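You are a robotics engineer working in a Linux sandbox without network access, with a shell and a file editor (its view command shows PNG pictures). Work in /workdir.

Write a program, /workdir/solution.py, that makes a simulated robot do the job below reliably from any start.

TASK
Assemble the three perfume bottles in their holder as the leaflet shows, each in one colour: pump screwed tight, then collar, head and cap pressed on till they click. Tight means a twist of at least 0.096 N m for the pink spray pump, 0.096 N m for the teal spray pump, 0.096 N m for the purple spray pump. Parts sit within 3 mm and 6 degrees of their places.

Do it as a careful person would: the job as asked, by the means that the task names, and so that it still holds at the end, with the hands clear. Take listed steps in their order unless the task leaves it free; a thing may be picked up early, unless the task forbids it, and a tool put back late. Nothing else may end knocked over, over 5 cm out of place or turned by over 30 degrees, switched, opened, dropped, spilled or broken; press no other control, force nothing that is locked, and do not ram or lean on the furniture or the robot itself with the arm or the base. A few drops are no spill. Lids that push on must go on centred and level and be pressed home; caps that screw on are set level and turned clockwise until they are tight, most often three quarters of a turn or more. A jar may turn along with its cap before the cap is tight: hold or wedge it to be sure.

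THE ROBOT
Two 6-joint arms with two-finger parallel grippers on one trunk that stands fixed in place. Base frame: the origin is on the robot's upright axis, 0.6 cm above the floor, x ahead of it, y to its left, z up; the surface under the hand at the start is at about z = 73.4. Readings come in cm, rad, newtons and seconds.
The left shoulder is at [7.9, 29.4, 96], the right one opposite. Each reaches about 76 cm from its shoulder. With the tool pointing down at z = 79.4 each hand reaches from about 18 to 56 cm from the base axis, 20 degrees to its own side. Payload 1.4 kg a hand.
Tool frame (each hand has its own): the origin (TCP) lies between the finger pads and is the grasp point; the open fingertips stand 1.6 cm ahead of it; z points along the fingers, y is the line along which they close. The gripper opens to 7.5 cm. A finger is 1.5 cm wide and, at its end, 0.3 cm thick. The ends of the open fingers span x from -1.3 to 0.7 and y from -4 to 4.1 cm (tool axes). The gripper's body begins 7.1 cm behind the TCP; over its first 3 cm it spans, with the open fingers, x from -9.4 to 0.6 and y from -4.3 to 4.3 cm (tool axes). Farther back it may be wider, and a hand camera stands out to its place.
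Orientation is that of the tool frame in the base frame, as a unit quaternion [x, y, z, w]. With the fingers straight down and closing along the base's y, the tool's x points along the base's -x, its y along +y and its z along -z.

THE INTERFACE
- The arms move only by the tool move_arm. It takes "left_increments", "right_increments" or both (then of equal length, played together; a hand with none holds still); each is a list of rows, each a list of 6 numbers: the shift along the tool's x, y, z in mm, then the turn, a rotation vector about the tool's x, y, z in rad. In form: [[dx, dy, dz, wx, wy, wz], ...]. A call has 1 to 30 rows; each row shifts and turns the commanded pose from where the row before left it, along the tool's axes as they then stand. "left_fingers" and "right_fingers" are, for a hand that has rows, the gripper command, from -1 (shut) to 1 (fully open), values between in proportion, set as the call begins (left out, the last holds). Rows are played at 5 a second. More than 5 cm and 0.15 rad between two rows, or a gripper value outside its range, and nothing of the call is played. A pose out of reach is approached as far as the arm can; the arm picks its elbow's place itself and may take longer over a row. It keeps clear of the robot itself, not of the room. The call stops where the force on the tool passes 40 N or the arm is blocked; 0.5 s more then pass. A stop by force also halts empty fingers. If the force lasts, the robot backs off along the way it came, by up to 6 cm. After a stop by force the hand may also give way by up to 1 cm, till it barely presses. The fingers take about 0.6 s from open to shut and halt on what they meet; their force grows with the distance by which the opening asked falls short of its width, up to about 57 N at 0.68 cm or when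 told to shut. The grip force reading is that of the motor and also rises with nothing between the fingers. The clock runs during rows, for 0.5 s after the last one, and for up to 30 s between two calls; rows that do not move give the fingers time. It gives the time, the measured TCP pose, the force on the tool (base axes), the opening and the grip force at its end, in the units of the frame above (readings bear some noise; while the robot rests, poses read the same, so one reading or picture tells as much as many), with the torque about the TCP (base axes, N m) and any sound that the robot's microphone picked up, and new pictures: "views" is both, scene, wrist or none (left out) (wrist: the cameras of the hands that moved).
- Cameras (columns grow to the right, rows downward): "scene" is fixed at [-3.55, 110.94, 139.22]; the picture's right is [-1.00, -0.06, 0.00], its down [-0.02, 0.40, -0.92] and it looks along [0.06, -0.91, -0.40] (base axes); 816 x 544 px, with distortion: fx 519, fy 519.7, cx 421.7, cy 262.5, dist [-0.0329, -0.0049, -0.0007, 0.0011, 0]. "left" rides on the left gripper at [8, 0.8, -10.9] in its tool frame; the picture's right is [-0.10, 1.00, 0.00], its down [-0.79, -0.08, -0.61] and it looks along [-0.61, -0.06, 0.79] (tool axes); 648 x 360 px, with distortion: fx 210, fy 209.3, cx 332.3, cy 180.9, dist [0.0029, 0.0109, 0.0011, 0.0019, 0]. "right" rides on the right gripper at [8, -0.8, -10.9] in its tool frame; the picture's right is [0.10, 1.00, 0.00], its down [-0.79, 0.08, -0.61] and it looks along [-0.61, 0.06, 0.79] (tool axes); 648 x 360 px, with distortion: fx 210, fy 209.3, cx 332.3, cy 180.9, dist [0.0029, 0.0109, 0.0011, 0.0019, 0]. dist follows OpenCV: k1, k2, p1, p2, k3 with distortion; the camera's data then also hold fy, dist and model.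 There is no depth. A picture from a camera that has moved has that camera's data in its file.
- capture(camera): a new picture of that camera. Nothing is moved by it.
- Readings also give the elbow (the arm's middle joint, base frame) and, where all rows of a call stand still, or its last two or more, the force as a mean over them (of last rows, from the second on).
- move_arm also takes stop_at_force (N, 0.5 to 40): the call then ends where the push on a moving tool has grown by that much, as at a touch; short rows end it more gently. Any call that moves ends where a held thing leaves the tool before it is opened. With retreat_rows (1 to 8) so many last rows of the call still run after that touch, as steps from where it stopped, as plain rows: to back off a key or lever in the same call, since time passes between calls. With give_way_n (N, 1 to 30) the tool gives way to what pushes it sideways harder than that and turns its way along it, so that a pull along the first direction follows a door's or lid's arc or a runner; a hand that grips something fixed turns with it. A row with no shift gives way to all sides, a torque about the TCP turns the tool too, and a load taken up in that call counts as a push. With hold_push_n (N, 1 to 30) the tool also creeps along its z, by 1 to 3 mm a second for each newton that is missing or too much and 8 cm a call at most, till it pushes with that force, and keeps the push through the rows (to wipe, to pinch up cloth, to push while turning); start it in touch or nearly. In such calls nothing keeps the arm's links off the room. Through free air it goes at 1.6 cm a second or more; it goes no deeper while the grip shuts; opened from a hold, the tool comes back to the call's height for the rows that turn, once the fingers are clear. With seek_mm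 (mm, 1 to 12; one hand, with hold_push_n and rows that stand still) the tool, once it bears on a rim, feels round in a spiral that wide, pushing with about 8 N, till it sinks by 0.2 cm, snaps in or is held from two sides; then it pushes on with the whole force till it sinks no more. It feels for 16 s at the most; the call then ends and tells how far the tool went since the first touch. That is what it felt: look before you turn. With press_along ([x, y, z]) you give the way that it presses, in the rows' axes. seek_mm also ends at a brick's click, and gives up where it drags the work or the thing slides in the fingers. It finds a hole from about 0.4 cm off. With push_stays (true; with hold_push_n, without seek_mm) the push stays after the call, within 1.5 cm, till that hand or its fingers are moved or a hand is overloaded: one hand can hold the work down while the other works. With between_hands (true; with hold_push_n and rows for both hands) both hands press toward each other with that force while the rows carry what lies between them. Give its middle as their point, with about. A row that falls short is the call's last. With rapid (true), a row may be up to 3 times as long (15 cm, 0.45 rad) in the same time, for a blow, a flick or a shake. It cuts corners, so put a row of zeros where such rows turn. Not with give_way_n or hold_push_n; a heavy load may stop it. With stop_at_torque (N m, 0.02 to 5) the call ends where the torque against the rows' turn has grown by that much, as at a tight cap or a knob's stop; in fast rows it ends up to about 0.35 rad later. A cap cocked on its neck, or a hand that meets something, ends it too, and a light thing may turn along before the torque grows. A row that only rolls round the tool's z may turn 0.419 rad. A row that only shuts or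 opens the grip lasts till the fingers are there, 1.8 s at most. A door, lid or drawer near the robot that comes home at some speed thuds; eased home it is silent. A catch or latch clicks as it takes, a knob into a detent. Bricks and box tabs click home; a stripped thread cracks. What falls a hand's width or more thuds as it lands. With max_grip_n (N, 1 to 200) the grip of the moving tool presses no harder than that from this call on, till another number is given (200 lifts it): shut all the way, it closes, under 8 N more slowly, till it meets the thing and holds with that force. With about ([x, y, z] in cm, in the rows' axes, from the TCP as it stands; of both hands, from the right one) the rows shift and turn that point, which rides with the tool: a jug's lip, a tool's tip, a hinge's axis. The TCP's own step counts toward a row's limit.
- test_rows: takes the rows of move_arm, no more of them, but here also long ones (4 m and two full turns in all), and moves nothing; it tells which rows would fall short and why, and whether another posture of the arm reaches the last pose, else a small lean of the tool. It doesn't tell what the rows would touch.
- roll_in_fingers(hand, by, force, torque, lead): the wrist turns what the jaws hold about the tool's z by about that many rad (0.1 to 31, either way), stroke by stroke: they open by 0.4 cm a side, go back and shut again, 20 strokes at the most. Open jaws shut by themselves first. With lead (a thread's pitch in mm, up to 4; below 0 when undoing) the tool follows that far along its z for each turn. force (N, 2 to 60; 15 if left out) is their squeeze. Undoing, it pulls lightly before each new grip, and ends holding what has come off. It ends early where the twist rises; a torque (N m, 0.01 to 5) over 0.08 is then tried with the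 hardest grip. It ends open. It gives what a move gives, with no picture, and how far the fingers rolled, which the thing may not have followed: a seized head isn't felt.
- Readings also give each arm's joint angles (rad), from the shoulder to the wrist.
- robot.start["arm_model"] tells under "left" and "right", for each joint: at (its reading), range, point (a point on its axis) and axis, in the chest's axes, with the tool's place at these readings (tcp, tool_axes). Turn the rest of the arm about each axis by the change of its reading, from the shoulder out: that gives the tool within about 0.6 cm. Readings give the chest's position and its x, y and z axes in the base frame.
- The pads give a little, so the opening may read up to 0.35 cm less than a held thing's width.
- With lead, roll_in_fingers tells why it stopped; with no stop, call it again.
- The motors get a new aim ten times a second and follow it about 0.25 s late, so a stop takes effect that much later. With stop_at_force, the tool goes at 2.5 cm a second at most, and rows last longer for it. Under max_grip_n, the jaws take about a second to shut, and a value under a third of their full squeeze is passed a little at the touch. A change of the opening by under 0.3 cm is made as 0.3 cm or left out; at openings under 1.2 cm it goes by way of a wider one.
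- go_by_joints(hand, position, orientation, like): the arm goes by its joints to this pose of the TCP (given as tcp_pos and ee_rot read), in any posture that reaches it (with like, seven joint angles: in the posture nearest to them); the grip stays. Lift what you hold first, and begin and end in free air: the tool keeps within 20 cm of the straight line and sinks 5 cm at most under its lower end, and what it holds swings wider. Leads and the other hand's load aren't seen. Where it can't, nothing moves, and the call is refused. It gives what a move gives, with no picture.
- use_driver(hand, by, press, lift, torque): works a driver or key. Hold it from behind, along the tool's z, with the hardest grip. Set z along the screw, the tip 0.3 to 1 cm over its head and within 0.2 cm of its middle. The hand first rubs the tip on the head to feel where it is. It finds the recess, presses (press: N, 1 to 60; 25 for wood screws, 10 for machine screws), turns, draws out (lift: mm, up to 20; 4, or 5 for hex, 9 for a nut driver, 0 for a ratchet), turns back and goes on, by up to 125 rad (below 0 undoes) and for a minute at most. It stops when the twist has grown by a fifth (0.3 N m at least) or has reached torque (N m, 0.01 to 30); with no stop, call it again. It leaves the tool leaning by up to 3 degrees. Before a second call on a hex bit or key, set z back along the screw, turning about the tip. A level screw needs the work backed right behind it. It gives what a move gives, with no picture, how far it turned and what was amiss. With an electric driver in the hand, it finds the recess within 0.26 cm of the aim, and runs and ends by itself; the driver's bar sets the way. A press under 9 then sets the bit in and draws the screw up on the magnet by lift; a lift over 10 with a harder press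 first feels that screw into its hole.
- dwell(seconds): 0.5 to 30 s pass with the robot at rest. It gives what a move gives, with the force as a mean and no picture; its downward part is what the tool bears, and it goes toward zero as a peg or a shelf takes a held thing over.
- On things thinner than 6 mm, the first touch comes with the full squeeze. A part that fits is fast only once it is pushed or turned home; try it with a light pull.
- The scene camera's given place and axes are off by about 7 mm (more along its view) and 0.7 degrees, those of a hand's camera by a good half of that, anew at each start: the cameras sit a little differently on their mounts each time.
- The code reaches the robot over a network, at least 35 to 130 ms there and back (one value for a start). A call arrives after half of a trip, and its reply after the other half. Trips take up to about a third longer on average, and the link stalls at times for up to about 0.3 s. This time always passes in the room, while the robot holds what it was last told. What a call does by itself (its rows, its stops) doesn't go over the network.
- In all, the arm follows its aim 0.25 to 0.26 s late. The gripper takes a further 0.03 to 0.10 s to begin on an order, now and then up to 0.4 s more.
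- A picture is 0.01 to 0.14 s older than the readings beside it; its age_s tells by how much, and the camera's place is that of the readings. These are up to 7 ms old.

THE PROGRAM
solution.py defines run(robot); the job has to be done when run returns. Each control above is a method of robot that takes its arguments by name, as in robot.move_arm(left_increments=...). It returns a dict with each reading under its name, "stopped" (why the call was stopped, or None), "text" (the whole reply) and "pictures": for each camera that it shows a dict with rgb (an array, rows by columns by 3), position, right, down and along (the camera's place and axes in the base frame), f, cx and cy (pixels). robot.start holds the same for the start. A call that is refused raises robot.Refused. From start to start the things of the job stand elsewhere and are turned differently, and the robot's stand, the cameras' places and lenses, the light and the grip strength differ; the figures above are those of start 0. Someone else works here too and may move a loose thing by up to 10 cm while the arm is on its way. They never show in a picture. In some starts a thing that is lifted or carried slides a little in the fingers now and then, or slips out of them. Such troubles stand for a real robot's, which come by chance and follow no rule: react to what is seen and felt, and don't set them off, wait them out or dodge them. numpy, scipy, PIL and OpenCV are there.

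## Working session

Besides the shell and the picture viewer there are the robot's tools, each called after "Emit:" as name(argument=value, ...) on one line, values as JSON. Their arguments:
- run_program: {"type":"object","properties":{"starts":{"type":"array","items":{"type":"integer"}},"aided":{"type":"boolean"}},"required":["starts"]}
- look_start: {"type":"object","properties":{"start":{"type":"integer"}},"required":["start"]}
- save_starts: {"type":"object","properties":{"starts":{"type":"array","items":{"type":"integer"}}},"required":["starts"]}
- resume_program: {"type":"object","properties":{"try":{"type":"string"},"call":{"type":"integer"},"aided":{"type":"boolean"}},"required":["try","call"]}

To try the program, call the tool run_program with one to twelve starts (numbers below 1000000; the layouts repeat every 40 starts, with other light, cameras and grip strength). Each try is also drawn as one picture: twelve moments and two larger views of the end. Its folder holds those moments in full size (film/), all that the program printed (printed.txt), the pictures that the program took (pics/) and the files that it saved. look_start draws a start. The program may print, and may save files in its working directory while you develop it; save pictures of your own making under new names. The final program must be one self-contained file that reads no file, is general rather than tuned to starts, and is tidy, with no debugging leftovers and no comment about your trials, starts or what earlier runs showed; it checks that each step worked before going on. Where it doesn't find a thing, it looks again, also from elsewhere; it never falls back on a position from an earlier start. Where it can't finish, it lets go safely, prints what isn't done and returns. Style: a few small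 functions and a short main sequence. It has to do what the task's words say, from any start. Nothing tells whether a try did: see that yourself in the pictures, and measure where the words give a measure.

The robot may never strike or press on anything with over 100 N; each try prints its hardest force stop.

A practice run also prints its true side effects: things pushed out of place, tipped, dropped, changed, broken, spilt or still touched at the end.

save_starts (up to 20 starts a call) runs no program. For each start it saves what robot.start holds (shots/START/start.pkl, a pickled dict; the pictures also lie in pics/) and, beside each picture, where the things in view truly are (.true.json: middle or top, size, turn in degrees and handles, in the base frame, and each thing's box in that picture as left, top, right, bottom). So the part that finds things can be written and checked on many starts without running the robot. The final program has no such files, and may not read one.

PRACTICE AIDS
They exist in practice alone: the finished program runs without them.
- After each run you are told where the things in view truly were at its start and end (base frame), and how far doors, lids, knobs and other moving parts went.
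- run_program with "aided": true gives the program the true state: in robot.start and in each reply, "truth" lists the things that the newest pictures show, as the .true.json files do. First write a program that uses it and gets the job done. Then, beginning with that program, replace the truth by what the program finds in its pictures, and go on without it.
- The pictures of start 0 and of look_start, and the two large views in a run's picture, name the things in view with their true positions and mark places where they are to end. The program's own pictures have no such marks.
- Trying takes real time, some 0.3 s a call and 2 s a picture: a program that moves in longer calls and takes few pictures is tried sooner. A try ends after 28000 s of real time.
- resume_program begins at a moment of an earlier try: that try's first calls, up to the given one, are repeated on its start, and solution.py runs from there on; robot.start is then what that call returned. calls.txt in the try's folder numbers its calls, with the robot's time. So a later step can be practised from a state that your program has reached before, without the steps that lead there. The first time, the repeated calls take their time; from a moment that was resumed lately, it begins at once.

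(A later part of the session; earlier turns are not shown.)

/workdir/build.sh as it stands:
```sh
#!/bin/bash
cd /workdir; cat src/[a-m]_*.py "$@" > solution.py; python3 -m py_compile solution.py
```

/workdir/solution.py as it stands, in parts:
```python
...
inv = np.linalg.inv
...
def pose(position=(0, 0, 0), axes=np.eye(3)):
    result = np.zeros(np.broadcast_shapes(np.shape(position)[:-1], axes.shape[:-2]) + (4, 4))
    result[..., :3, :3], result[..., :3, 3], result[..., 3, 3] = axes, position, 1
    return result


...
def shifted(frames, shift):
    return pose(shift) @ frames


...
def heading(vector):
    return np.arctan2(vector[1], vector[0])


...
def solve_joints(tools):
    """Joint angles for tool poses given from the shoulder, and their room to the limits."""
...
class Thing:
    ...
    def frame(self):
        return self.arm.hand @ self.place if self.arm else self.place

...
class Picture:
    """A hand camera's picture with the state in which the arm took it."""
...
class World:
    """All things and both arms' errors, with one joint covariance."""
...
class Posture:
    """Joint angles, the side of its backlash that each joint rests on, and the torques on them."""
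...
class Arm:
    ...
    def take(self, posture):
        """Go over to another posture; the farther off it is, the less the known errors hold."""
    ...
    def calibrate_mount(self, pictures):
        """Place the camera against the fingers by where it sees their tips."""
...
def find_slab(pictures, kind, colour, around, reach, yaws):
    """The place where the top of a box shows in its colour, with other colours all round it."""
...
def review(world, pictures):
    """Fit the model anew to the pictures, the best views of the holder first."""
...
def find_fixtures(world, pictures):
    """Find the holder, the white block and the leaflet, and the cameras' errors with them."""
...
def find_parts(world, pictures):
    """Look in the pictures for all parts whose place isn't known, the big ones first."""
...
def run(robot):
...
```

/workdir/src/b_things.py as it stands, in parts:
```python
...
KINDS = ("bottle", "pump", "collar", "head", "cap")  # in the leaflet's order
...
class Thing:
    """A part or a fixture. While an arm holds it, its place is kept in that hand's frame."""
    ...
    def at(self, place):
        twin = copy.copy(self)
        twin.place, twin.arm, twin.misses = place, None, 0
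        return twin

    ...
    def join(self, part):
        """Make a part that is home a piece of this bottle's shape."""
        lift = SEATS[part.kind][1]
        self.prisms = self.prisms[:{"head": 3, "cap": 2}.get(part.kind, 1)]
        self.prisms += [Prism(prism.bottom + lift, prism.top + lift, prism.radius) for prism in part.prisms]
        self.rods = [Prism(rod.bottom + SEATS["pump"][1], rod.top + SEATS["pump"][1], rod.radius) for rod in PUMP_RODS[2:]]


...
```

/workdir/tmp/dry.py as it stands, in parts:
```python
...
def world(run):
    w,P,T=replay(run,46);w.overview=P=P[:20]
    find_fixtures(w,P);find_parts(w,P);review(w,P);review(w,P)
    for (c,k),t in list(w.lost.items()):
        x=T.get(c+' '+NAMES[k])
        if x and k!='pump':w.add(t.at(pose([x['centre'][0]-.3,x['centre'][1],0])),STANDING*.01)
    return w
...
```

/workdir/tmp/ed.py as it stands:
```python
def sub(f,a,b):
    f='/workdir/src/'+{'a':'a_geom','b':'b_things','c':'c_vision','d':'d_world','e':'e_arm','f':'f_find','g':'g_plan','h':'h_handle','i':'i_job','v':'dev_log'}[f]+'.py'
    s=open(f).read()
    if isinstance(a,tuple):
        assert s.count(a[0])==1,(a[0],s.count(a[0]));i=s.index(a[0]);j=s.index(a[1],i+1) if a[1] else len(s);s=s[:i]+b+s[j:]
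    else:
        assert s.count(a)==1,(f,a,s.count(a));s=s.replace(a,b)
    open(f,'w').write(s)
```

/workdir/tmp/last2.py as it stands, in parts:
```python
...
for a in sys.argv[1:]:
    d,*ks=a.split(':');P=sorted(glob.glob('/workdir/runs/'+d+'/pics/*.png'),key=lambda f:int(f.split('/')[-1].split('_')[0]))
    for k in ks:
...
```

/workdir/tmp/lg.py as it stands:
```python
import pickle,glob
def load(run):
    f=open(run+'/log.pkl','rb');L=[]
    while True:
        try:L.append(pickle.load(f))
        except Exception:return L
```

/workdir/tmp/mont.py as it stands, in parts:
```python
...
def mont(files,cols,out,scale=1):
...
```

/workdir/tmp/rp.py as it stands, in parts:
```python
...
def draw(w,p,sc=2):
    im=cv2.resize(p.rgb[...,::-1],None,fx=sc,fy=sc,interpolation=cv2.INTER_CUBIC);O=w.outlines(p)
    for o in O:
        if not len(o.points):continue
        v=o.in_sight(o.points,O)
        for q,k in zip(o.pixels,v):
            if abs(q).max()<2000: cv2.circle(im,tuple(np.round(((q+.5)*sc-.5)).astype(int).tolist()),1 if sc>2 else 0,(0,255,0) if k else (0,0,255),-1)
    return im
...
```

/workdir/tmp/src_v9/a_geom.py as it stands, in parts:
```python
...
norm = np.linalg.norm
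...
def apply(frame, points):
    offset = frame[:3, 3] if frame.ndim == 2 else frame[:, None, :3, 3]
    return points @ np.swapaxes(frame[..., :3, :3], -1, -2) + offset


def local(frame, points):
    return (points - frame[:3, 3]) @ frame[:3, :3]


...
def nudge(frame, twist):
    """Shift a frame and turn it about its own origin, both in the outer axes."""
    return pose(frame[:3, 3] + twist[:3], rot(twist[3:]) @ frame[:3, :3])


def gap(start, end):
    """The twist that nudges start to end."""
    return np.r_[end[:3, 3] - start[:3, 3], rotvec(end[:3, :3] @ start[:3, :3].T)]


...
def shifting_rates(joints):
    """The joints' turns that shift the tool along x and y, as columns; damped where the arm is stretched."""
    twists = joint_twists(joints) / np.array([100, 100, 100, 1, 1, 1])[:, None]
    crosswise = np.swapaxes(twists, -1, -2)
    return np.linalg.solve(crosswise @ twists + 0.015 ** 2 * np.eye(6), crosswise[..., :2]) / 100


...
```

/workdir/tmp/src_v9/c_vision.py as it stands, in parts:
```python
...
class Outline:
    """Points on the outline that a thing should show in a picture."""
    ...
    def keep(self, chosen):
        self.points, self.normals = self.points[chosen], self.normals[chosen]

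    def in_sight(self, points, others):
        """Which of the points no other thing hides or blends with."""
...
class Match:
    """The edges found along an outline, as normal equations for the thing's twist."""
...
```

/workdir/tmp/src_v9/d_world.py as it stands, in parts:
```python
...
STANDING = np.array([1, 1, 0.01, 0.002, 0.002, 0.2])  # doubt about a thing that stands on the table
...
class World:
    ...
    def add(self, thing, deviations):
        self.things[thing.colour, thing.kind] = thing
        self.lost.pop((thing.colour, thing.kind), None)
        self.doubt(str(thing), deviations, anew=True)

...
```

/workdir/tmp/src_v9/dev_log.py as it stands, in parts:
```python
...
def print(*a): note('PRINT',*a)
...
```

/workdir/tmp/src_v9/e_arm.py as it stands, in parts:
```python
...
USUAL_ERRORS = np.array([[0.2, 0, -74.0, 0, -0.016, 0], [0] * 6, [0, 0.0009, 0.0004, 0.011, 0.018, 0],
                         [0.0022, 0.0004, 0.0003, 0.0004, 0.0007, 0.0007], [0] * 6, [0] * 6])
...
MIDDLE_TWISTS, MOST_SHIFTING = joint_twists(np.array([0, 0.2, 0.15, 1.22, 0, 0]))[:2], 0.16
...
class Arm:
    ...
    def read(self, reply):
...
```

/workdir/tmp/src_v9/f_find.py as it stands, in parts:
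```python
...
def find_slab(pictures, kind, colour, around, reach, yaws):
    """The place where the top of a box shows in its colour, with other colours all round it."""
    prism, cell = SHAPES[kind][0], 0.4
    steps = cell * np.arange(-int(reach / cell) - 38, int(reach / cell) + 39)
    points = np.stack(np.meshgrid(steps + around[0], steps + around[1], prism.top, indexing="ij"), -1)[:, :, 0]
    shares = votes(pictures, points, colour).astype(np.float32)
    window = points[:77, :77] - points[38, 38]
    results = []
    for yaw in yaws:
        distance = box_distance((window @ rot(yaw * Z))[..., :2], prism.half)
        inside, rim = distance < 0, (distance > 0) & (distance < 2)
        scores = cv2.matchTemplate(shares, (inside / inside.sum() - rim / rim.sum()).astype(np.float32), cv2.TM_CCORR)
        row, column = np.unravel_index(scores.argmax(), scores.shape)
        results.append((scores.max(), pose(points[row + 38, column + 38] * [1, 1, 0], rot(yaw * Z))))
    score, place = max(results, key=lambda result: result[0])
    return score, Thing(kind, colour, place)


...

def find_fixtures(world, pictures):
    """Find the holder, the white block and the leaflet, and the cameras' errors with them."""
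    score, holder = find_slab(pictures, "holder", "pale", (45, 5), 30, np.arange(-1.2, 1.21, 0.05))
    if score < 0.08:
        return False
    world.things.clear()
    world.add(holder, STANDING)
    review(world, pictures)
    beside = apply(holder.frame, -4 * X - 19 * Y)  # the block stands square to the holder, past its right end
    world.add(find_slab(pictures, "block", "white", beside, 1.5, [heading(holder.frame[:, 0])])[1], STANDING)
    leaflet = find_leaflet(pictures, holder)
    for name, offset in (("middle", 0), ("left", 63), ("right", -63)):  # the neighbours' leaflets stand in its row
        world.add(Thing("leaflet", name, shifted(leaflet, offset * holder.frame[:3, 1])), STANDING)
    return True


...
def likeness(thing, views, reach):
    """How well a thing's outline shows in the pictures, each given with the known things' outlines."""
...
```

```bash
cd /workdir/tmp; export OMP_NUM_THREADS=1; cat > sv.py <<'E'
# rebuild the survey of a run from its pics
from rp import *
import solution as S,json,os,pickle
def survey_of(run,n=20):
    d='/workdir/runs/'+run
    st=pickle.load(open(d+'/log.pkl','rb'))[2] if os.path.exists(d+'/log.pkl') else pickle.load(open('/workdir/shots/'+run.split('start')[1]+'/start.pkl','rb'))
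    w=S.World(types.SimpleNamespace(start=st));A={a.side:a for a in w.arms};M={a.side:a.mount.copy() for a in w.arms}
    F=[f for f in sorted(glob.glob(d+'/pics/*.json'),key=lambda f:int(f.split('/')[-1].split('_')[0])) if '/000_' not in f][:n]
    for f in F:
        j=json.load(open(f));j['rgb']=cv2.imread(f[:-4]+'png')[...,::-1];a=A[f[:-5].split('_')[-1]]
        a.reading=pose(j['position'],Rotation.from_matrix(np.transpose([j['right'],j['down'],j['along']])).as_matrix())@inv(M[a.side])
        q=solve_joints(shifted(a.reading,-a.shoulder))[0];a.take(Posture(q,np.clip(a.posture.lash-(q-a.posture.joints)/.0022,-1,1)))
        w.overview.append(S.Picture(j,a))
    for a in w.arms:a.calibrate_mount([p for p in w.overview if p.arm is a][:10])
    return w
if __name__=='__main__':
    w=survey_of(sys.argv[1]);P=w.overview
    s,h=find_slab(P,"holder","pale",(45,5),30,np.arange(-1.2,1.21,.05));print(s,h.frame[:3,3],heading(h.frame[:,0]))
    find_fixtures(w,P);h=w.things['pale','holder'];print(h.frame[:3,3],heading(h.frame[:,0]))
    find_parts(w,P);review(w,P);review(w,P);print(h.frame[:3,3],heading(h.frame[:,0]))
    for a in w.arms:print(a.mount[:3,3],a.errors[0,:3],(a.errors[1]*57.3))
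    for t in w.things.values():print(t,t.middle)
    ims=[]
    for k in (5,6,7,14,15,16,17,18):
        ims+=[draw(w,P[k],1),cv2.cvtColor(P[k].masks['pale']&P[k].free,cv2.COLOR_GRAY2BGR)]
    mont(ims,4,'/workdir/tmp/a.png',.75)
E
python3 sv.py 038_start202919
```

```text
0.31434667 [ 51.4 -10.2   0. ] 0.05000000000000115
[52.06 -8.49  0.  ] 0.00019903332033413827
[51.64 -8.57 -0.01] -0.001431391772403354
[  7.96   1.03 -11.1 ] [  0.85   0.05 -73.19] [2.26 2.87 0.49 0.76 0.84 0.56]
[  8.36  -1.   -11.24] [ -1.21   0.59 -74.57] [ 1.98 -0.47 -0.08  1.85 -0.37 -1.4 ]
pale holder [51.64 -8.57  1.05]
white block [ 46.87 -26.29   2.55]
middle leaflet [85.78 -7.33  9.49]
left leaflet [85.77 55.67  9.49]
right leaflet [ 85.8  -70.33   9.5 ]
teal bottle [45.57  9.02  3.11]
teal cap [59.34 14.18  1.8 ]
pink collar [ 29.46 -37.3    0.83]
teal collar [ 41.02 -20.42   0.83]
purple collar [ 30.59 -17.67   0.83]
pink head [ 30.23 -23.95   0.63]
teal head [ 57.68 -12.54   0.65]
purple head [ 54.36 -34.02   0.65]
```

View /workdir/tmp/a.png

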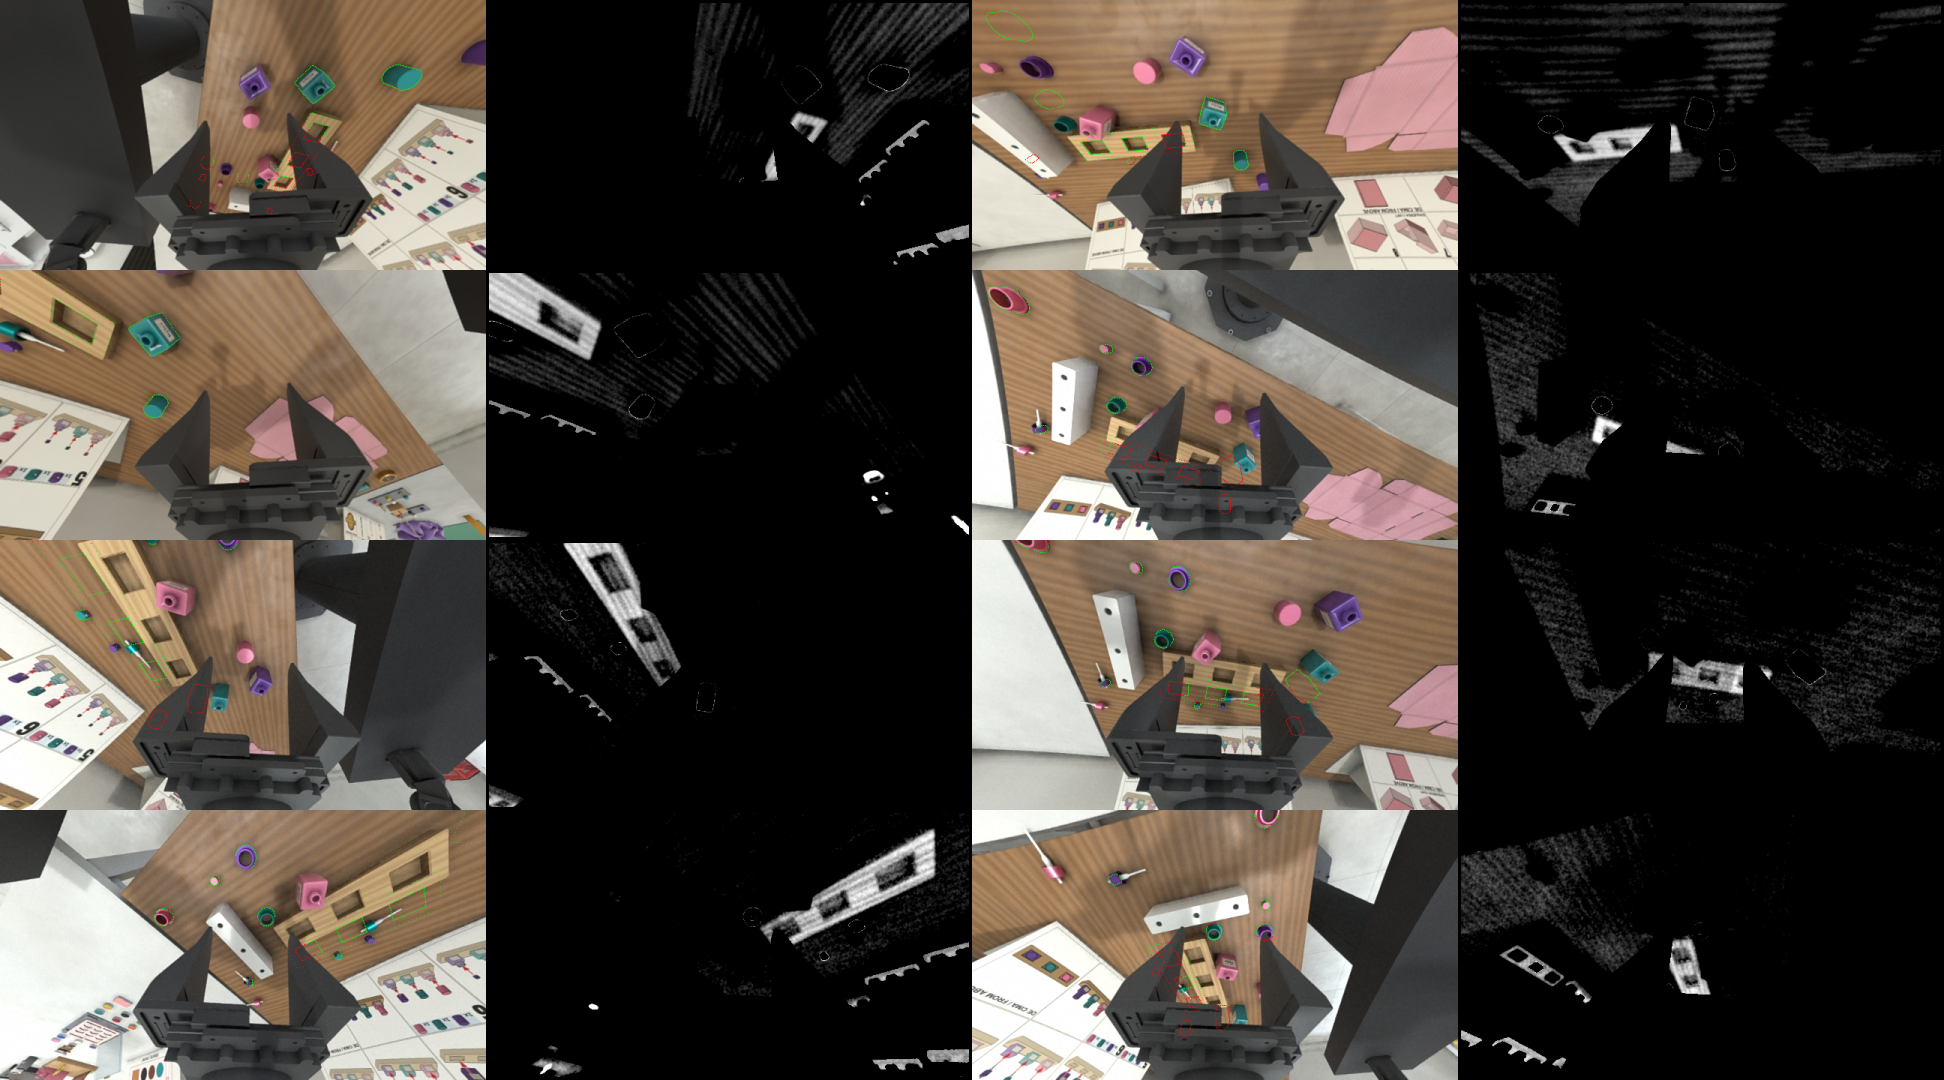

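```bash
cd /workdir/tmp; export OMP_NUM_THREADS=1; cat > hf.py <<'E'
from sv import *
import multiprocessing,zlib
def fit(w,a):
    h=w.things['pale','holder'];return S.likeness(h,[(p,p.camera,[]) for p in w.overview if p.arm is a],1)
def one(run):
    try:w=survey_of(run)
    except Exception as e:return run,None
    out=[];rng=np.random.default_rng(zlib.crc32(run.encode()));U=S.USUAL_ERRORS.copy();J=[p.posture.joints.copy() for p in w.overview]
    for k in range(int(sys.argv[1])):
        for a in w.arms:
            d=(k>0)*rng.normal(size=6)*[.01,.01,.01,.055,.04,.045];a.errors=U.copy()
            for p,j in zip(w.overview,J):
                if p.arm is a:p.posture.joints=j+d-shifting_rates(j)@(MIDDLE_TWISTS@d)
        t=time.process_time();ok=S.find_fixtures(w,w.overview);t=time.process_time()-t
        out.append([ok,*([fit(w,a) for a in w.arms]+list(w.things['pale','holder'].frame[:2,3]) if ('pale','holder') in w.things else [0]*4),t])
    return run,np.array(out)
S.find_leaflet=lambda p,h:h.frame
if __name__=='__main__':
    runs=sorted(os.path.basename(d) for a in sys.argv[2:] for d in glob.glob('/workdir/runs/'+a));R=[]
    for r,o in multiprocessing.Pool(2).imap(one,runs):
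        if o is None:continue
        R.append(o)
        if o[:,1:3].min()<.28 or not o[:,0].all():print(r,o[:,0].astype(int),' '.join(str(x) for x in o[:,1:3]),flush=True)
    R=np.array(R);m=R[:,:,1:3].min(2);print(len(R),'plain',np.percentile(m[:,0],[0,2,5,10,50]),'bad plain',(m[:,0]<.22).mean(),'bad perturbed',(m[:,1:]<.22).mean(),'cpu',R[...,5].mean())
E
time timeout 570 python3 hf.py 3 '03[2-478]_*'
```

```text
032_start11 [1 1 1] [0.29 0.22] [0.3  0.18] [0.29 0.23]
032_start13 [1 1 1] [0.27 0.13] [0.27 0.21] [0.27 0.07]
032_start15 [1 1 1] [0.21 0.19] [0.21 0.19] [0.21 0.19]
032_start18 [1 1 1] [0.3  0.23] [0.28 0.23] [0.3  0.23]
032_start29 [1 1 1] [0.25 0.27] [0.26 0.26] [0.26 0.03]
032_start31 [1 1 1] [0.23 0.27] [0.23 0.27] [0.23 0.27]
032_start32 [1 1 1] [0.29 0.23] [0.11 0.11] [0.28 0.23]
032_start33 [1 1 1] [0.27 0.28] [0.25 0.29] [0.27 0.28]
032_start34 [1 1 1] [0.25 0.16] [0.24 0.15] [0.25 0.01]
032_start35 [1 1 1] [0.26 0.25] [0.12 0.24] [0.27 0.25]
033_start21 [1 1 1] [0.17 0.14] [0.19 0.14] [0.19 0.14]
033_start29 [1 1 1] [0.26 0.27] [0.26 0.28] [0.26 0.27]
033_start36 [1 1 1] [0.22 0.27] [0.2  0.25] [0.21 0.27]
033_start37 [1 1 1] [0.27 0.25] [0.27 0.25] [0.23 0.24]
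033_start38 [1 1 1] [0.3  0.22] [0.3  0.22] [0.29 0.2 ]
033_start39 [1 1 1] [0.18 0.2 ] [0.18 0.1 ] [0.01 0.06]
033_start4 [1 1 1] [0.25 0.22] [0.25 0.23] [0.25 0.23]
034_start52 [1 1 1] [0.29 0.23] [0.19 0.23] [0.27 0.2 ]
034_start54 [1 1 1] [0.23 0.2 ] [0.22 0.2 ] [0.12 0.19]
034_start56 [1 1 1] [0.22 0.23] [0.23 0.23] [0.22 0.24]
034_start57 [1 1 1] [0.18 0.23] [0.18 0.23] [0.01 0.22]
034_start59 [1 1 1] [0.2  0.24] [0.21 0.24] [0.19 0.24]
034_start60 [1 1 1] [0.26 0.27] [0.26 0.27] [0.26 0.27]
034_start62 [1 1 1] [0.3  0.32] [0.29 0.17] [0.29 0.33]
034_start65 [1 1 1] [0.23 0.22] [0.23 0.22] [0.21 0.23]
034_start67 [1 1 1] [0.32 0.31] [0.33 0.27] [0.32 0.3 ]
034_start70 [1 1 1] [0.25 0.2 ] [0.24 0.2 ] [0.25 0.2 ]
037_start100 [1 1 1] [0.24 0.31] [0.13 0.32] [0.12 0.32]
037_start40 [1 1 1] [0.28 0.2 ] [0.28 0.21] [0.28 0.2 ]
037_start41 [1 1 1] [0.32 0.31] [0.25 0.31] [0.33 0.3 ]
037_start45 [1 1 1] [0.26 0.22] [0.22 0.22] [0.23 0.23]
037_start63 [1 1 1] [0.12 0.23] [0.26 0.24] [0.22 0.24]
037_start66 [1 1 1] [0.28 0.29] [0.28 0.28] [0.14 0.29]
037_start69 [1 1 1] [0.27 0.26] [0.26 0.26] [0.26 0.24]
037_start92 [1 1 1] [0.27 0.21] [0.27 0.05] [0.27 0.21]
037_start96 [1 1 1] [0.28 0.26] [0.28 0.28] [0.27 0.28]
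037_start97 [1 1 1] [0.23 0.26] [0.23 0.26] [0.23 0.26]
038_start118290 [1 1 1] [0.27 0.23] [0.06 0.01] [0.27 0.23]
038_start202919 [1 1 1] [0.2 0.1] [0.08 0.06] [0.2  0.25]
038_start223471 [1 1 1] [0.21 0.24] [0.21 0.23] [0.09 0.23]
038_start262364 [1 1 1] [0.24 0.22] [0.24 0.22] [0.24 0.22]
038_start467149 [1 1 1] [0.28 0.26] [0.28 0.28] [0.27 0.27]
038_start498331 [1 1 1] [0.29 0.19] [0.29 0.2 ] [0.29 0.15]
038_start731363 [1 1 1] [0.23 0.31] [0.23 0.3 ] [0.23 0.31]
038_start771043 [1 1 1] [0.26 0.21] [0.26 0.21] [0.26 0.22]
038_start899174 [1 1 1] [0.19 0.21] [0.19 0.21] [0.19 0.21]
038_start93351 [1 1 1] [0.26 0.25] [0.26 0.25] [0.04 0.23]
48 plain [0.1  0.12 0.13 0.17 0.22] bad plain 0.4166666666666667 bad perturbed 0.5520833333333334 cpu 0.7123032650902777
real	1m17.530s
user	2m11.623s
sys	0m3.450s
```

```bash
cd /workdir/tmp; export OMP_NUM_THREADS=1; python3 - <<'E'
s=open('hf.py').read()
a=s.index("    h=w.things['pale','holder'];return");b=s.index("def one")
s=s[:a]+'''    h=w.things['pale','holder'];n=t=0
    for p in w.overview:
        if p.arm is a:
            o=S.Outline(h,p,p.camera);o.keep(o.in_sight(o.points,[]))
            if len(o.points)>=10:n+=len(o.points);t+=len(o.points)*S.Match(o,[],0,2).share
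    return t/max(n,1)
'''+s[b:]
s=s.replace("<.28","<.45").replace("<.22","<.4")
open('hf.py','w').write(s)
E
python3 hf.py 4 '03[2-478]_*' | tail -40; cat > e1.py <<'E'
from ed import sub
sub('d','min(3 * spread, widest), reach)','min(3 * spread, widest * (1 if outline.thing.kind in KINDS else 2.5)), reach)')
E
python3 e1.py; ../build.sh; echo; python3 hf.py 4 '03[2-478]_*' | tail -40
```

```text
032_start11 [1 1 1 1] [0.98 0.98] [0.97 0.52] [0.83 0.98] [0.95 0.15]
032_start13 [1 1 1 1] [0.94 0.43] [0.98 0.95] [0.96 0.18] [0.28 0.95]
032_start29 [1 1 1 1] [0.97 0.99] [0.97 0.97] [0.98 0.2 ] [0.98 0.98]
032_start31 [1 1 1 1] [0.97 0.97] [0.96 0.97] [0.96 0.93] [0.21 0.97]
032_start32 [1 1 1 1] [0.98 0.97] [0.32 0.31] [0.98 0.96] [0.97 0.86]
032_start34 [1 1 1 1] [0.96 0.97] [0.88 0.94] [0.96 0.18] [0.94 0.95]
032_start35 [1 1 1 1] [0.95 0.97] [0.29 0.9 ] [0.97 0.97] [0.94 0.98]
033_start2 [1 1 1 1] [0.98 0.97] [0.99 0.95] [0.97 0.97] [0.97 0.35]
033_start21 [1 1 1 1] [0.91 0.96] [0.96 0.93] [0.96 0.97] [0.34 0.28]
033_start39 [1 1 1 1] [0.88 0.92] [0.88 0.31] [0.21 0.19] [0.26 0.13]
034_start52 [1 1 1 1] [0.96 0.85] [0.51 0.92] [0.71 0.41] [0.96 0.83]
034_start54 [1 1 1 1] [0.92 0.91] [0.92 0.92] [0.37 0.84] [0.9  0.89]
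034_start57 [1 1 1 1] [0.97 0.97] [0.97 0.95] [0.23 0.9 ] [0.97 0.96]
037_start100 [1 1 1 1] [0.98 0.86] [0.4  0.91] [0.27 0.97] [0.62 0.89]
037_start45 [1 1 1 1] [0.94 0.98] [0.68 0.98] [0.66 0.93] [0.23 0.97]
037_start63 [1 1 1 1] [0.35 0.88] [0.66 0.9 ] [0.47 0.93] [0.68 0.92]
037_start66 [1 1 1 1] [0.99 0.99] [0.88 0.98] [0.24 0.97] [0.96 0.98]
037_start92 [1 1 1 1] [0.97 0.89] [0.96 0.18] [0.97 0.82] [0.97 0.96]
037_start97 [1 1 1 1] [0.94 0.95] [0.94 0.95] [0.86 0.95] [0.23 0.91]
038_start118290 [1 1 1 1] [0.97 0.97] [0.33 0.2 ] [0.89 0.94] [0.92 0.97]
038_start202919 [1 1 1 1] [0.89 0.25] [0.23 0.17] [0.9  0.93] [0.68 0.9 ]
038_start223471 [1 1 1 1] [0.98 0.96] [0.98 0.91] [0.24 0.96] [0.98 0.84]
038_start771043 [1 1 1 1] [0.95 0.96] [0.94 0.95] [0.92 0.98] [0.57 0.37]
038_start93351 [1 1 1 1] [0.96 0.96] [0.96 0.96] [0.12 0.76] [0.63 0.96]
48 plain [0.25 0.34 0.55 0.83 0.94] bad plain 0.041666666666666664 bad perturbed 0.1736111111111111 cpu 0.7388369525781256

032_start13 [1 1 1 1] [0.93 0.96] [0.97 0.96] [0.9  0.43] [0.2  0.68]
032_start29 [1 1 1 1] [0.97 0.99] [0.97 0.97] [0.97 0.26] [0.97 0.98]
032_start32 [1 1 1 1] [0.98 0.98] [0.28 0.31] [0.98 0.96] [0.97 0.87]
032_start34 [1 1 1 1] [0.96 0.97] [0.88 0.93] [0.96 0.28] [0.95 0.95]
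033_start37 [1 1 1 1] [0.99 0.98] [0.96 0.98] [0.4  0.96] [0.39 0.98]
033_start39 [1 1 1 1] [0.6 0.9] [0.88 0.9 ] [0.43 0.89] [0.28 0.19]
034_start52 [1 1 1 1] [0.96 0.68] [0.82 0.91] [0.41 0.37] [0.96 0.8 ]
034_start57 [1 1 1 1] [0.97 0.97] [0.97 0.96] [0.43 0.15] [0.96 0.96]
034_start65 [1 1 1 1] [0.87 0.91] [0.76 0.91] [0.29 0.58] [0.88 0.88]
034_start70 [1 1 1 1] [0.9  0.93] [0.44 0.74] [0.88 0.82] [0.9  0.94]
037_start41 [1 1 1 1] [0.96 0.94] [0.44 0.95] [0.97 0.81] [0.96 0.97]
037_start45 [1 1 1 1] [0.95 0.98] [0.93 0.98] [0.94 0.93] [0.3  0.96]
037_start63 [1 1 1 1] [0.37 0.92] [0.97 0.91] [0.66 0.93] [0.63 0.82]
037_start97 [1 1 1 1] [0.95 0.95] [0.93 0.95] [0.86 0.95] [0.22 0.9 ]
038_start118290 [1 1 1 1] [0.97 0.97] [0.97 0.21] [0.89 0.94] [0.75 0.97]
038_start202919 [1 1 1 1] [0.9  0.93] [0.16 0.21] [0.9  0.93] [0.53 0.85]
038_start223471 [1 1 1 1] [0.98 0.96] [0.98 0.88] [0.23 0.96] [0.98 0.84]
038_start771043 [1 1 1 1] [0.95 0.98] [0.95 0.82] [0.92 0.95] [0.51 0.16]
038_start93351 [1 1 1 1] [0.96 0.96] [0.96 0.96] [0.16 0.72] [0.69 0.96]
48 plain [0.37 0.59 0.72 0.86 0.94] bad plain 0.020833333333333332 bad perturbed 0.11805555555555555 cpu 0.7212679832760415
```

```bash
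cd /workdir/tmp; export OMP_NUM_THREADS=1; cat > e1.py <<'E'
from ed import sub
sub('d','min(3 * spread, widest * (1 if outline.thing.kind in KINDS else 2.5)), reach)','min(3 * spread, widest), reach)')
sub('f','''    score, place = max(results, key=lambda result: result[0])
    return score, Thing(kind, colour, place)
''','''    return Thing(kind, colour, max(results, key=lambda result: result[0])[1])
''')
sub('f','"""The place where the top of a box shows in its colour, with other colours all round it."""','"""A box at the place where its top shows in its colour, with other colours all round it."""')
sub('f',('def find_fixtures(','    beside = apply('),'''def holder_fit(world, pictures):
    """The share of the holder's visible rims that lies on edges in the pictures."""
    total, count = 0, 30
    for picture in pictures:
        outline = Outline(world.things["pale", "holder"], picture, picture.camera)
        outline.keep(outline.in_sight(outline.points, []))
        if len(outline.points) >= 10:
            total, count = total + len(outline.points) * Match(outline, [], 0, 2).share, count + len(outline.points)
    return total / count


def find_holder(world, arm, pictures):
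    """Fit the holder and an arm's errors to that arm's pictures, from several guesses about its wrist's offsets."""
    results = []
    for guess in sorted(itertools.product((0, -0.08, 0.08), repeat=3), key=norm):
        arm.errors = USUAL_ERRORS.copy()
        arm.errors[1, 3:] = guess
        holder = find_slab(pictures, "holder", "pale", (45, 5), 30, np.arange(-1.2, 1.21, 0.05))
        world.add(holder, STANDING)
        for _ in range(2):
            review(world, pictures)
        results.append((holder_fit(world, pictures), holder, arm.errors))
        if results[-1][0] > 0.75:
            break
    _, holder, arm.errors = max(results, key=lambda result: result[0])
    return holder


def find_fixtures(world, pictures):
    """Find the holder, the white block and the leaflet. Tells whether both cameras agree on the holder."""
    views = {arm: [picture for picture in pictures if picture.arm is arm] for arm in world.arms}
    first, second = (find_holder(world, arm, views[arm]) for arm in world.arms)
    holder = first.at(nudge(first.frame, gap(first.frame, second.frame) / 2))
    world.add(holder, STANDING)
    review(world, pictures)
    if min(holder_fit(world, own) for own in views.values()) < 0.5:
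        return False
''')
sub('f','[heading(holder.frame[:, 0])])[1], STANDING)','[heading(holder.frame[:, 0])]), STANDING)')
E
python3 e1.py; ../build.sh; sed -i 's/<.45/<.75/' hf.py; time timeout 575 python3 hf.py 4 '03[2-478]_*' | tail -40
```

```text
032_start11 [1 0 0 0] [0.97 0.98] [0.07 0.18] [0.1  0.15] [0.06 0.17]
032_start13 [1 0 0 0] [0.98 0.98] [0.1  0.35] [0.17 0.16] [0.12 0.15]
032_start15 [1 0 0 0] [0.97 0.98] [0.22 0.17] [0.19 0.07] [0.34 0.3 ]
032_start18 [1 0 0 0] [0.97 0.89] [0.07 0.06] [0.08 0.12] [0.21 0.21]
032_start29 [1 0 0 0] [0.98 0.98] [0.44 0.32] [0.04 0.12] [0.09 0.12]
032_start31 [1 0 0 0] [0.97 0.97] [0.15 0.16] [0.31 0.22] [0.04 0.1 ]
032_start32 [1 0 0 0] [0.99 0.98] [0.2  0.16] [0.22 0.27] [0.14 0.15]
032_start33 [1 0 0 0] [0.94 0.96] [0.31 0.51] [0.12 0.18] [0.04 0.2 ]
032_start34 [1 0 0 0] [0.96 0.97] [0.09 0.17] [0.1  0.13] [0.12 0.15]
032_start35 [1 0 0 0] [0.98 0.98] [0.14 0.25] [0.16 0.22] [0.16 0.28]
real	9m35.036s
user	0m0.389s
sys	0m0.103s
```

```bash
cd /workdir/tmp; export OMP_NUM_THREADS=1; pkill -f hf.py; sed -i 's/t=time.process_time();ok=/w.things.clear();t=time.process_time();ok=/' hf.py; time timeout 575 python3 hf.py 4 '03[2-478]_*' | tail -40
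```

```text
032_start32 [1 1 1 1] [0.99 0.98] [0.67 0.86] [0.99 0.98] [0.98 0.93]
033_start36 [1 1 1 1] [0.88 0.97] [0.62 0.86] [0.87 0.97] [0.87 0.97]
037_start66 [1 1 1 1] [0.99 0.99] [0.94 0.99] [0.71 0.97] [0.97 0.99]
038_start498331 [1 1 1 1] [0.98 0.96] [0.98 0.97] [0.99 0.75] [0.98 0.82]
038_start771043 [1 1 1 0] [0.96 0.97] [0.96 0.97] [0.96 0.97] [0.92 0.48]
48 plain [0.87 0.88 0.89 0.89 0.95] bad plain 0.0 bad perturbed 0.0 cpu 2.7287839383385424
real	4m54.868s
user	9m15.590s
sys	0m4.295s
```

```bash
cd /workdir/tmp; export OMP_NUM_THREADS=1; cat > hg.py <<'E'
from sv import *
import multiprocessing,zlib
def one(run):
    out=[];rng=np.random.default_rng(zlib.crc32(run.encode()));ref=None;txt=''
    for k in range(int(sys.argv[1])):
        w=survey_of(run);P=w.overview
        for a in w.arms:
            d=(k>0)*rng.normal(size=6)*[.01,.01,.01,.055,.04,.045]
            for p in P:
                if p.arm is a:j=p.posture.joints;p.posture.joints=j+d-shifting_rates(j)@(MIDDLE_TWISTS@d)
        if not S.find_fixtures(w,P):txt+=' | REJECT';continue
        find_parts(w,P);review(w,P);review(w,P);h=w.things['pale','holder'].frame
        pos={k:local(h,t.middle) for k,t in w.things.items() if k[0] not in('left','right')};ref=ref or pos
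        far=[f"{k[0][:2]}-{k[1][:4]}:{norm(pos[k]-ref[k]):.1f}" for k in pos if k in ref and norm(pos[k]-ref[k])>1.2]
        txt+=' | '+' '.join(f"{holder_fit(w,[p for p in P if p.arm is a]):.2f}" for a in w.arms)+f" lost {len(w.lost)} "+' '.join(far)
    return run[4:]+txt
if __name__=='__main__':
    runs=sorted(os.path.basename(d) for a in sys.argv[2:] for d in glob.glob('/workdir/runs/'+a))
    for r in multiprocessing.Pool(2).imap(one,runs):print(r,flush=True)
E
python3 hg.py 2 '03[2-478]_*' > hg.txt 2>&1; cat hg.txt
```

```text
Still running in the background as job /tmp/bash_jobs.1000/3c3baac78b88 (pid 12904).
```

```bash
cd /workdir/tmp; export OMP_NUM_THREADS=1; cat > tl.py <<'E'
# timeline of a plain run from its pictures
import sys,glob,json,numpy as np
F=sorted(glob.glob('/workdir/runs/'+sys.argv[1]+'/pics/*.json'),key=lambda f:int(f.split('/')[-1].split('_')[0]))
last=None;out=[]
for i,f in enumerate(F):
    if i<23:continue
    j=json.load(open(f));R=np.transpose([j['right'],j['down'],j['along']]);p=j['position']+R@[0,-.8,14.2]
    if last is None or np.linalg.norm((p-last)[:2])>3.5:out.append(f"{i}{f.split('_')[-1][0]}({p[0]:.0f},{p[1]:.0f})")
    last=p
print(len(F),' '.join(out))
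E
python3 tl.py 038_start498331; python3 tl.py 038_start731363
```

```text
374 23l(34,12) 29l(34,31) 34l(28,22) 40l(36,23) 46l(30,37) 52l(39,36) 58l(38,14) 64l(47,21) 70l(40,6) 76l(31,4) 82l(36,22) 104l(24,14) 110l(23,2) 121l(38,14) 143l(22,10) 149l(27,9) 160l(40,6) 182l(31,-11) 188l(36,22) 194l(48,12) 200l(38,14) 206l(24,-10) 212l(40,6) 218l(44,-10) 224l(36,23) 230l(28,5) 241l(35,22) 250l(28,4) 261r(37,22) 272r(28,4) 277l(41,19) 283l(38,14) 289l(36,22) 291l(30,13) 297l(24,8) 308l(36,23) 314l(34,32) 320l(40,6) 326l(28,4) 332l(36,23) 338l(40,43) 344l(36,23) 350l(25,32) 356l(38,15) 362l(16,46) 368l(39,6)
278 23l(64,15) 29l(52,-3) 36r(58,-21) 42r(50,-12) 48r(40,-2) 54r(48,-20) 60r(48,-38) 66r(52,-4) 91r(33,-34) 97r(50,-12) 121r(59,-11) 127r(36,13) 138l(48,-20) 164r(25,-26) 170r(52,-4) 177r(38,-21) 183r(50,-12) 190r(59,-38) 200r(48,-20) 206r(31,-9) 212r(52,-3) 218r(46,-3) 224r(49,-12) 230r(48,17) 236r(48,-20) 242l(67,6) 248l(52,-3) 254r(33,1) 260r(50,-12) 266r(49,9) 272r(48,-20)
```

```bash
cd /workdir/tmp; cat hg.txt; cat > last3.py <<'E'
import sys,glob,cv2;from mont import *
ims=[]
for a in sys.argv[1:]:
    d,*ks=a.split(':');P=sorted(glob.glob('/workdir/runs/'+d+'/pics/*.png'),key=lambda f:int(f.split('/')[-1].split('_')[0]))
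    for k in ks:
        p=P[int(k)];im=cv2.resize(cv2.imread(p)[60:260,222:442],None,fx=1.5,fy=1.5,interpolation=cv2.INTER_CUBIC);cv2.putText(im,k+' '+p.split('/')[-1][:-4],(5,20),0,.6,(0,255,255),2);ims.append(im)
mont(ims,6,'/workdir/tmp/a.png',.9)
E
python3 last3.py 038_start498331:221:223:226:227:228:229:240:243:244:245:246:247:263:264:265:266:307:310:311:312:331:334:335:337
```

```text
start11 | 0.95 0.95 lost 0  | 0.96 0.95 lost 0 
start13 | 0.85 0.96 lost 0  | 0.84 0.96 lost 0 
start15 | 0.92 0.95 lost 0  | 0.93 0.95 lost 0 
start18 | 0.96 0.91 lost 0  | 0.96 0.91 lost 0 
start29 | 0.95 0.97 lost 0  | 0.95 0.97 lost 0 
start31 | 0.94 0.95 lost 0  | 0.91 0.95 lost 0 
start32 | 0.93 0.95 lost 0  | 0.77 0.93 lost 0 
start33 | 0.94 0.92 lost 0  | 0.92 0.92 lost 0 
start34 | 0.95 0.90 lost 0  | 0.94 0.94 lost 0 
start35 | 0.94 0.93 lost 0  | 0.94 0.91 lost 0 
start2 | 0.96 0.95 lost 0  | 0.95 0.96 lost 0 
start21 | 0.93 0.92 lost 0  | 0.92 0.90 lost 0 
start29 | 0.92 0.97 lost 0  | 0.91 0.97 lost 0 
start36 | 0.86 0.96 lost 0  | 0.83 0.94 lost 0 
start37 | 0.91 0.97 lost 0  | 0.89 0.97 lost 0 pu-bott:1.6
start38 | 0.97 0.95 lost 0  | 0.95 0.93 lost 0 
start39 | 0.85 0.88 lost 0  | 0.86 0.88 lost 0 
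start4 | 0.95 0.88 lost 0  | 0.96 0.86 lost 0 
start52 | 0.89 0.92 lost 0  | 0.89 0.88 lost 0 
start54 | 0.91 0.94 lost 0  | 0.92 0.93 lost 0 
start56 | 0.91 0.92 lost 0  | 0.93 0.92 lost 0 
start57 | 0.93 0.96 lost 0  | 0.92 0.97 lost 0 
start59 | 0.90 0.97 lost 0  | 0.87 0.97 lost 0 
start60 | 0.96 0.96 lost 0  | 0.96 0.96 lost 0 
start62 | 0.94 0.96 lost 0  | 0.93 0.89 lost 0 
start65 | 0.90 0.89 lost 0  | 0.89 0.89 lost 0 
start67 | 0.87 0.88 lost 0  | 0.88 0.88 lost 0 
start70 | 0.95 0.93 lost 0  | 0.95 0.92 lost 0 wh-bloc:1.3 mi-leaf:1.2
start100 | 0.93 0.96 lost 0  | 0.94 0.95 lost 0 
start40 | 0.94 0.93 lost 0  | 0.94 0.85 lost 0 
start41 | 0.94 0.96 lost 0  | 0.95 0.95 lost 0 
start45 | 0.94 0.97 lost 0  | 0.93 0.97 lost 0 
start63 | 0.93 0.92 lost 0  | 0.94 0.91 lost 0 
start66 | 0.96 0.97 lost 0  | 0.95 0.97 lost 0 
start69 | 0.95 0.97 lost 0  | 0.95 0.97 lost 0 
start92 | 0.91 0.94 lost 0  | 0.91 0.95 lost 0 
start96 | 0.93 0.93 lost 0  | 0.93 0.93 lost 0 
start97 | 0.93 0.93 lost 0  | 0.92 0.92 lost 0 
start118290 | 0.94 0.94 lost 0  | 0.94 0.94 lost 0 
start202919 | 0.85 0.93 lost 0  | 0.83 0.90 lost 0 
```

View /workdir/tmp/a.png

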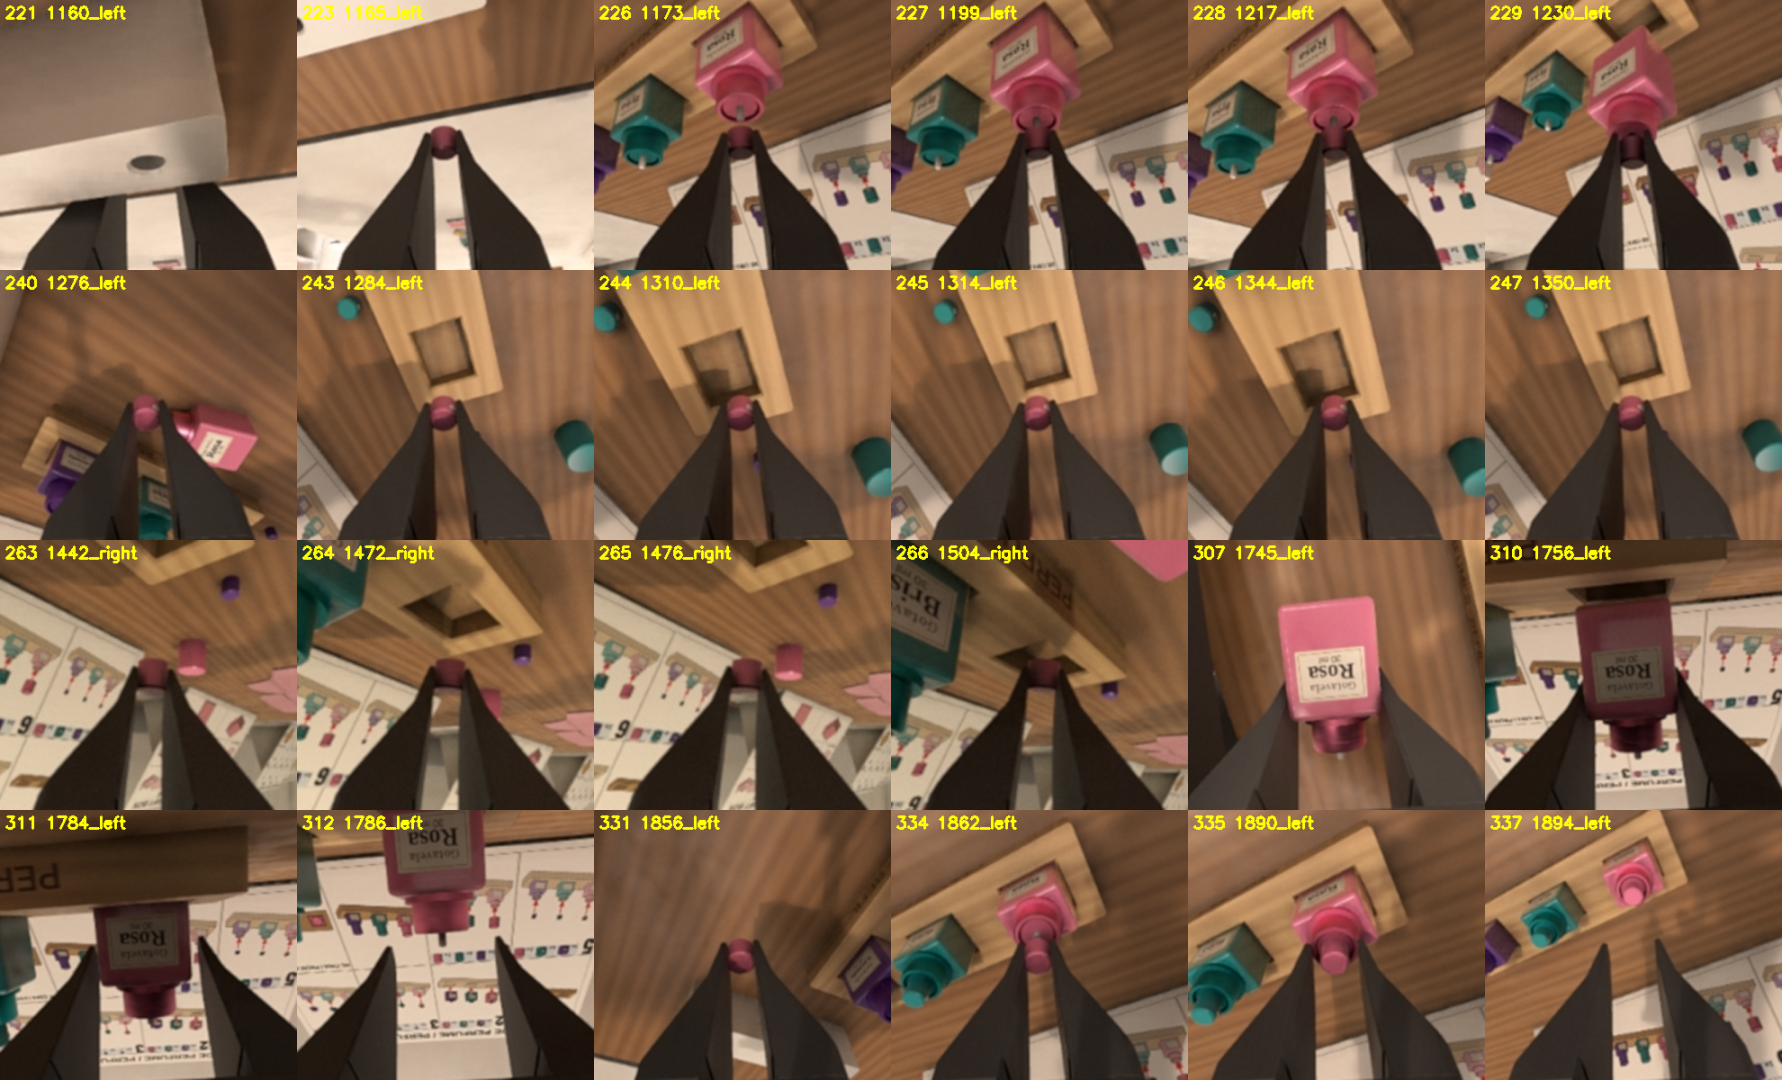

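```bash
cd /workdir/tmp; tail -8 hg.txt; python3 last3.py 038_start731363:172:173:174:185:186:187:190:192:193:194:195:196:197:198:199:202:203:205
```

```text
start66 | 0.96 0.97 lost 0  | 0.95 0.97 lost 0 
start69 | 0.95 0.97 lost 0  | 0.95 0.97 lost 0 
start92 | 0.91 0.94 lost 0  | 0.91 0.95 lost 0 
start96 | 0.93 0.93 lost 0  | 0.93 0.93 lost 0 
start97 | 0.93 0.93 lost 0  | 0.92 0.92 lost 0 
start118290 | 0.94 0.94 lost 0  | 0.94 0.94 lost 0 
start202919 | 0.85 0.93 lost 0  | 0.83 0.90 lost 0 
start223471 | 0.93 0.95 lost 0  | 0.94 0.94 lost 0 
```

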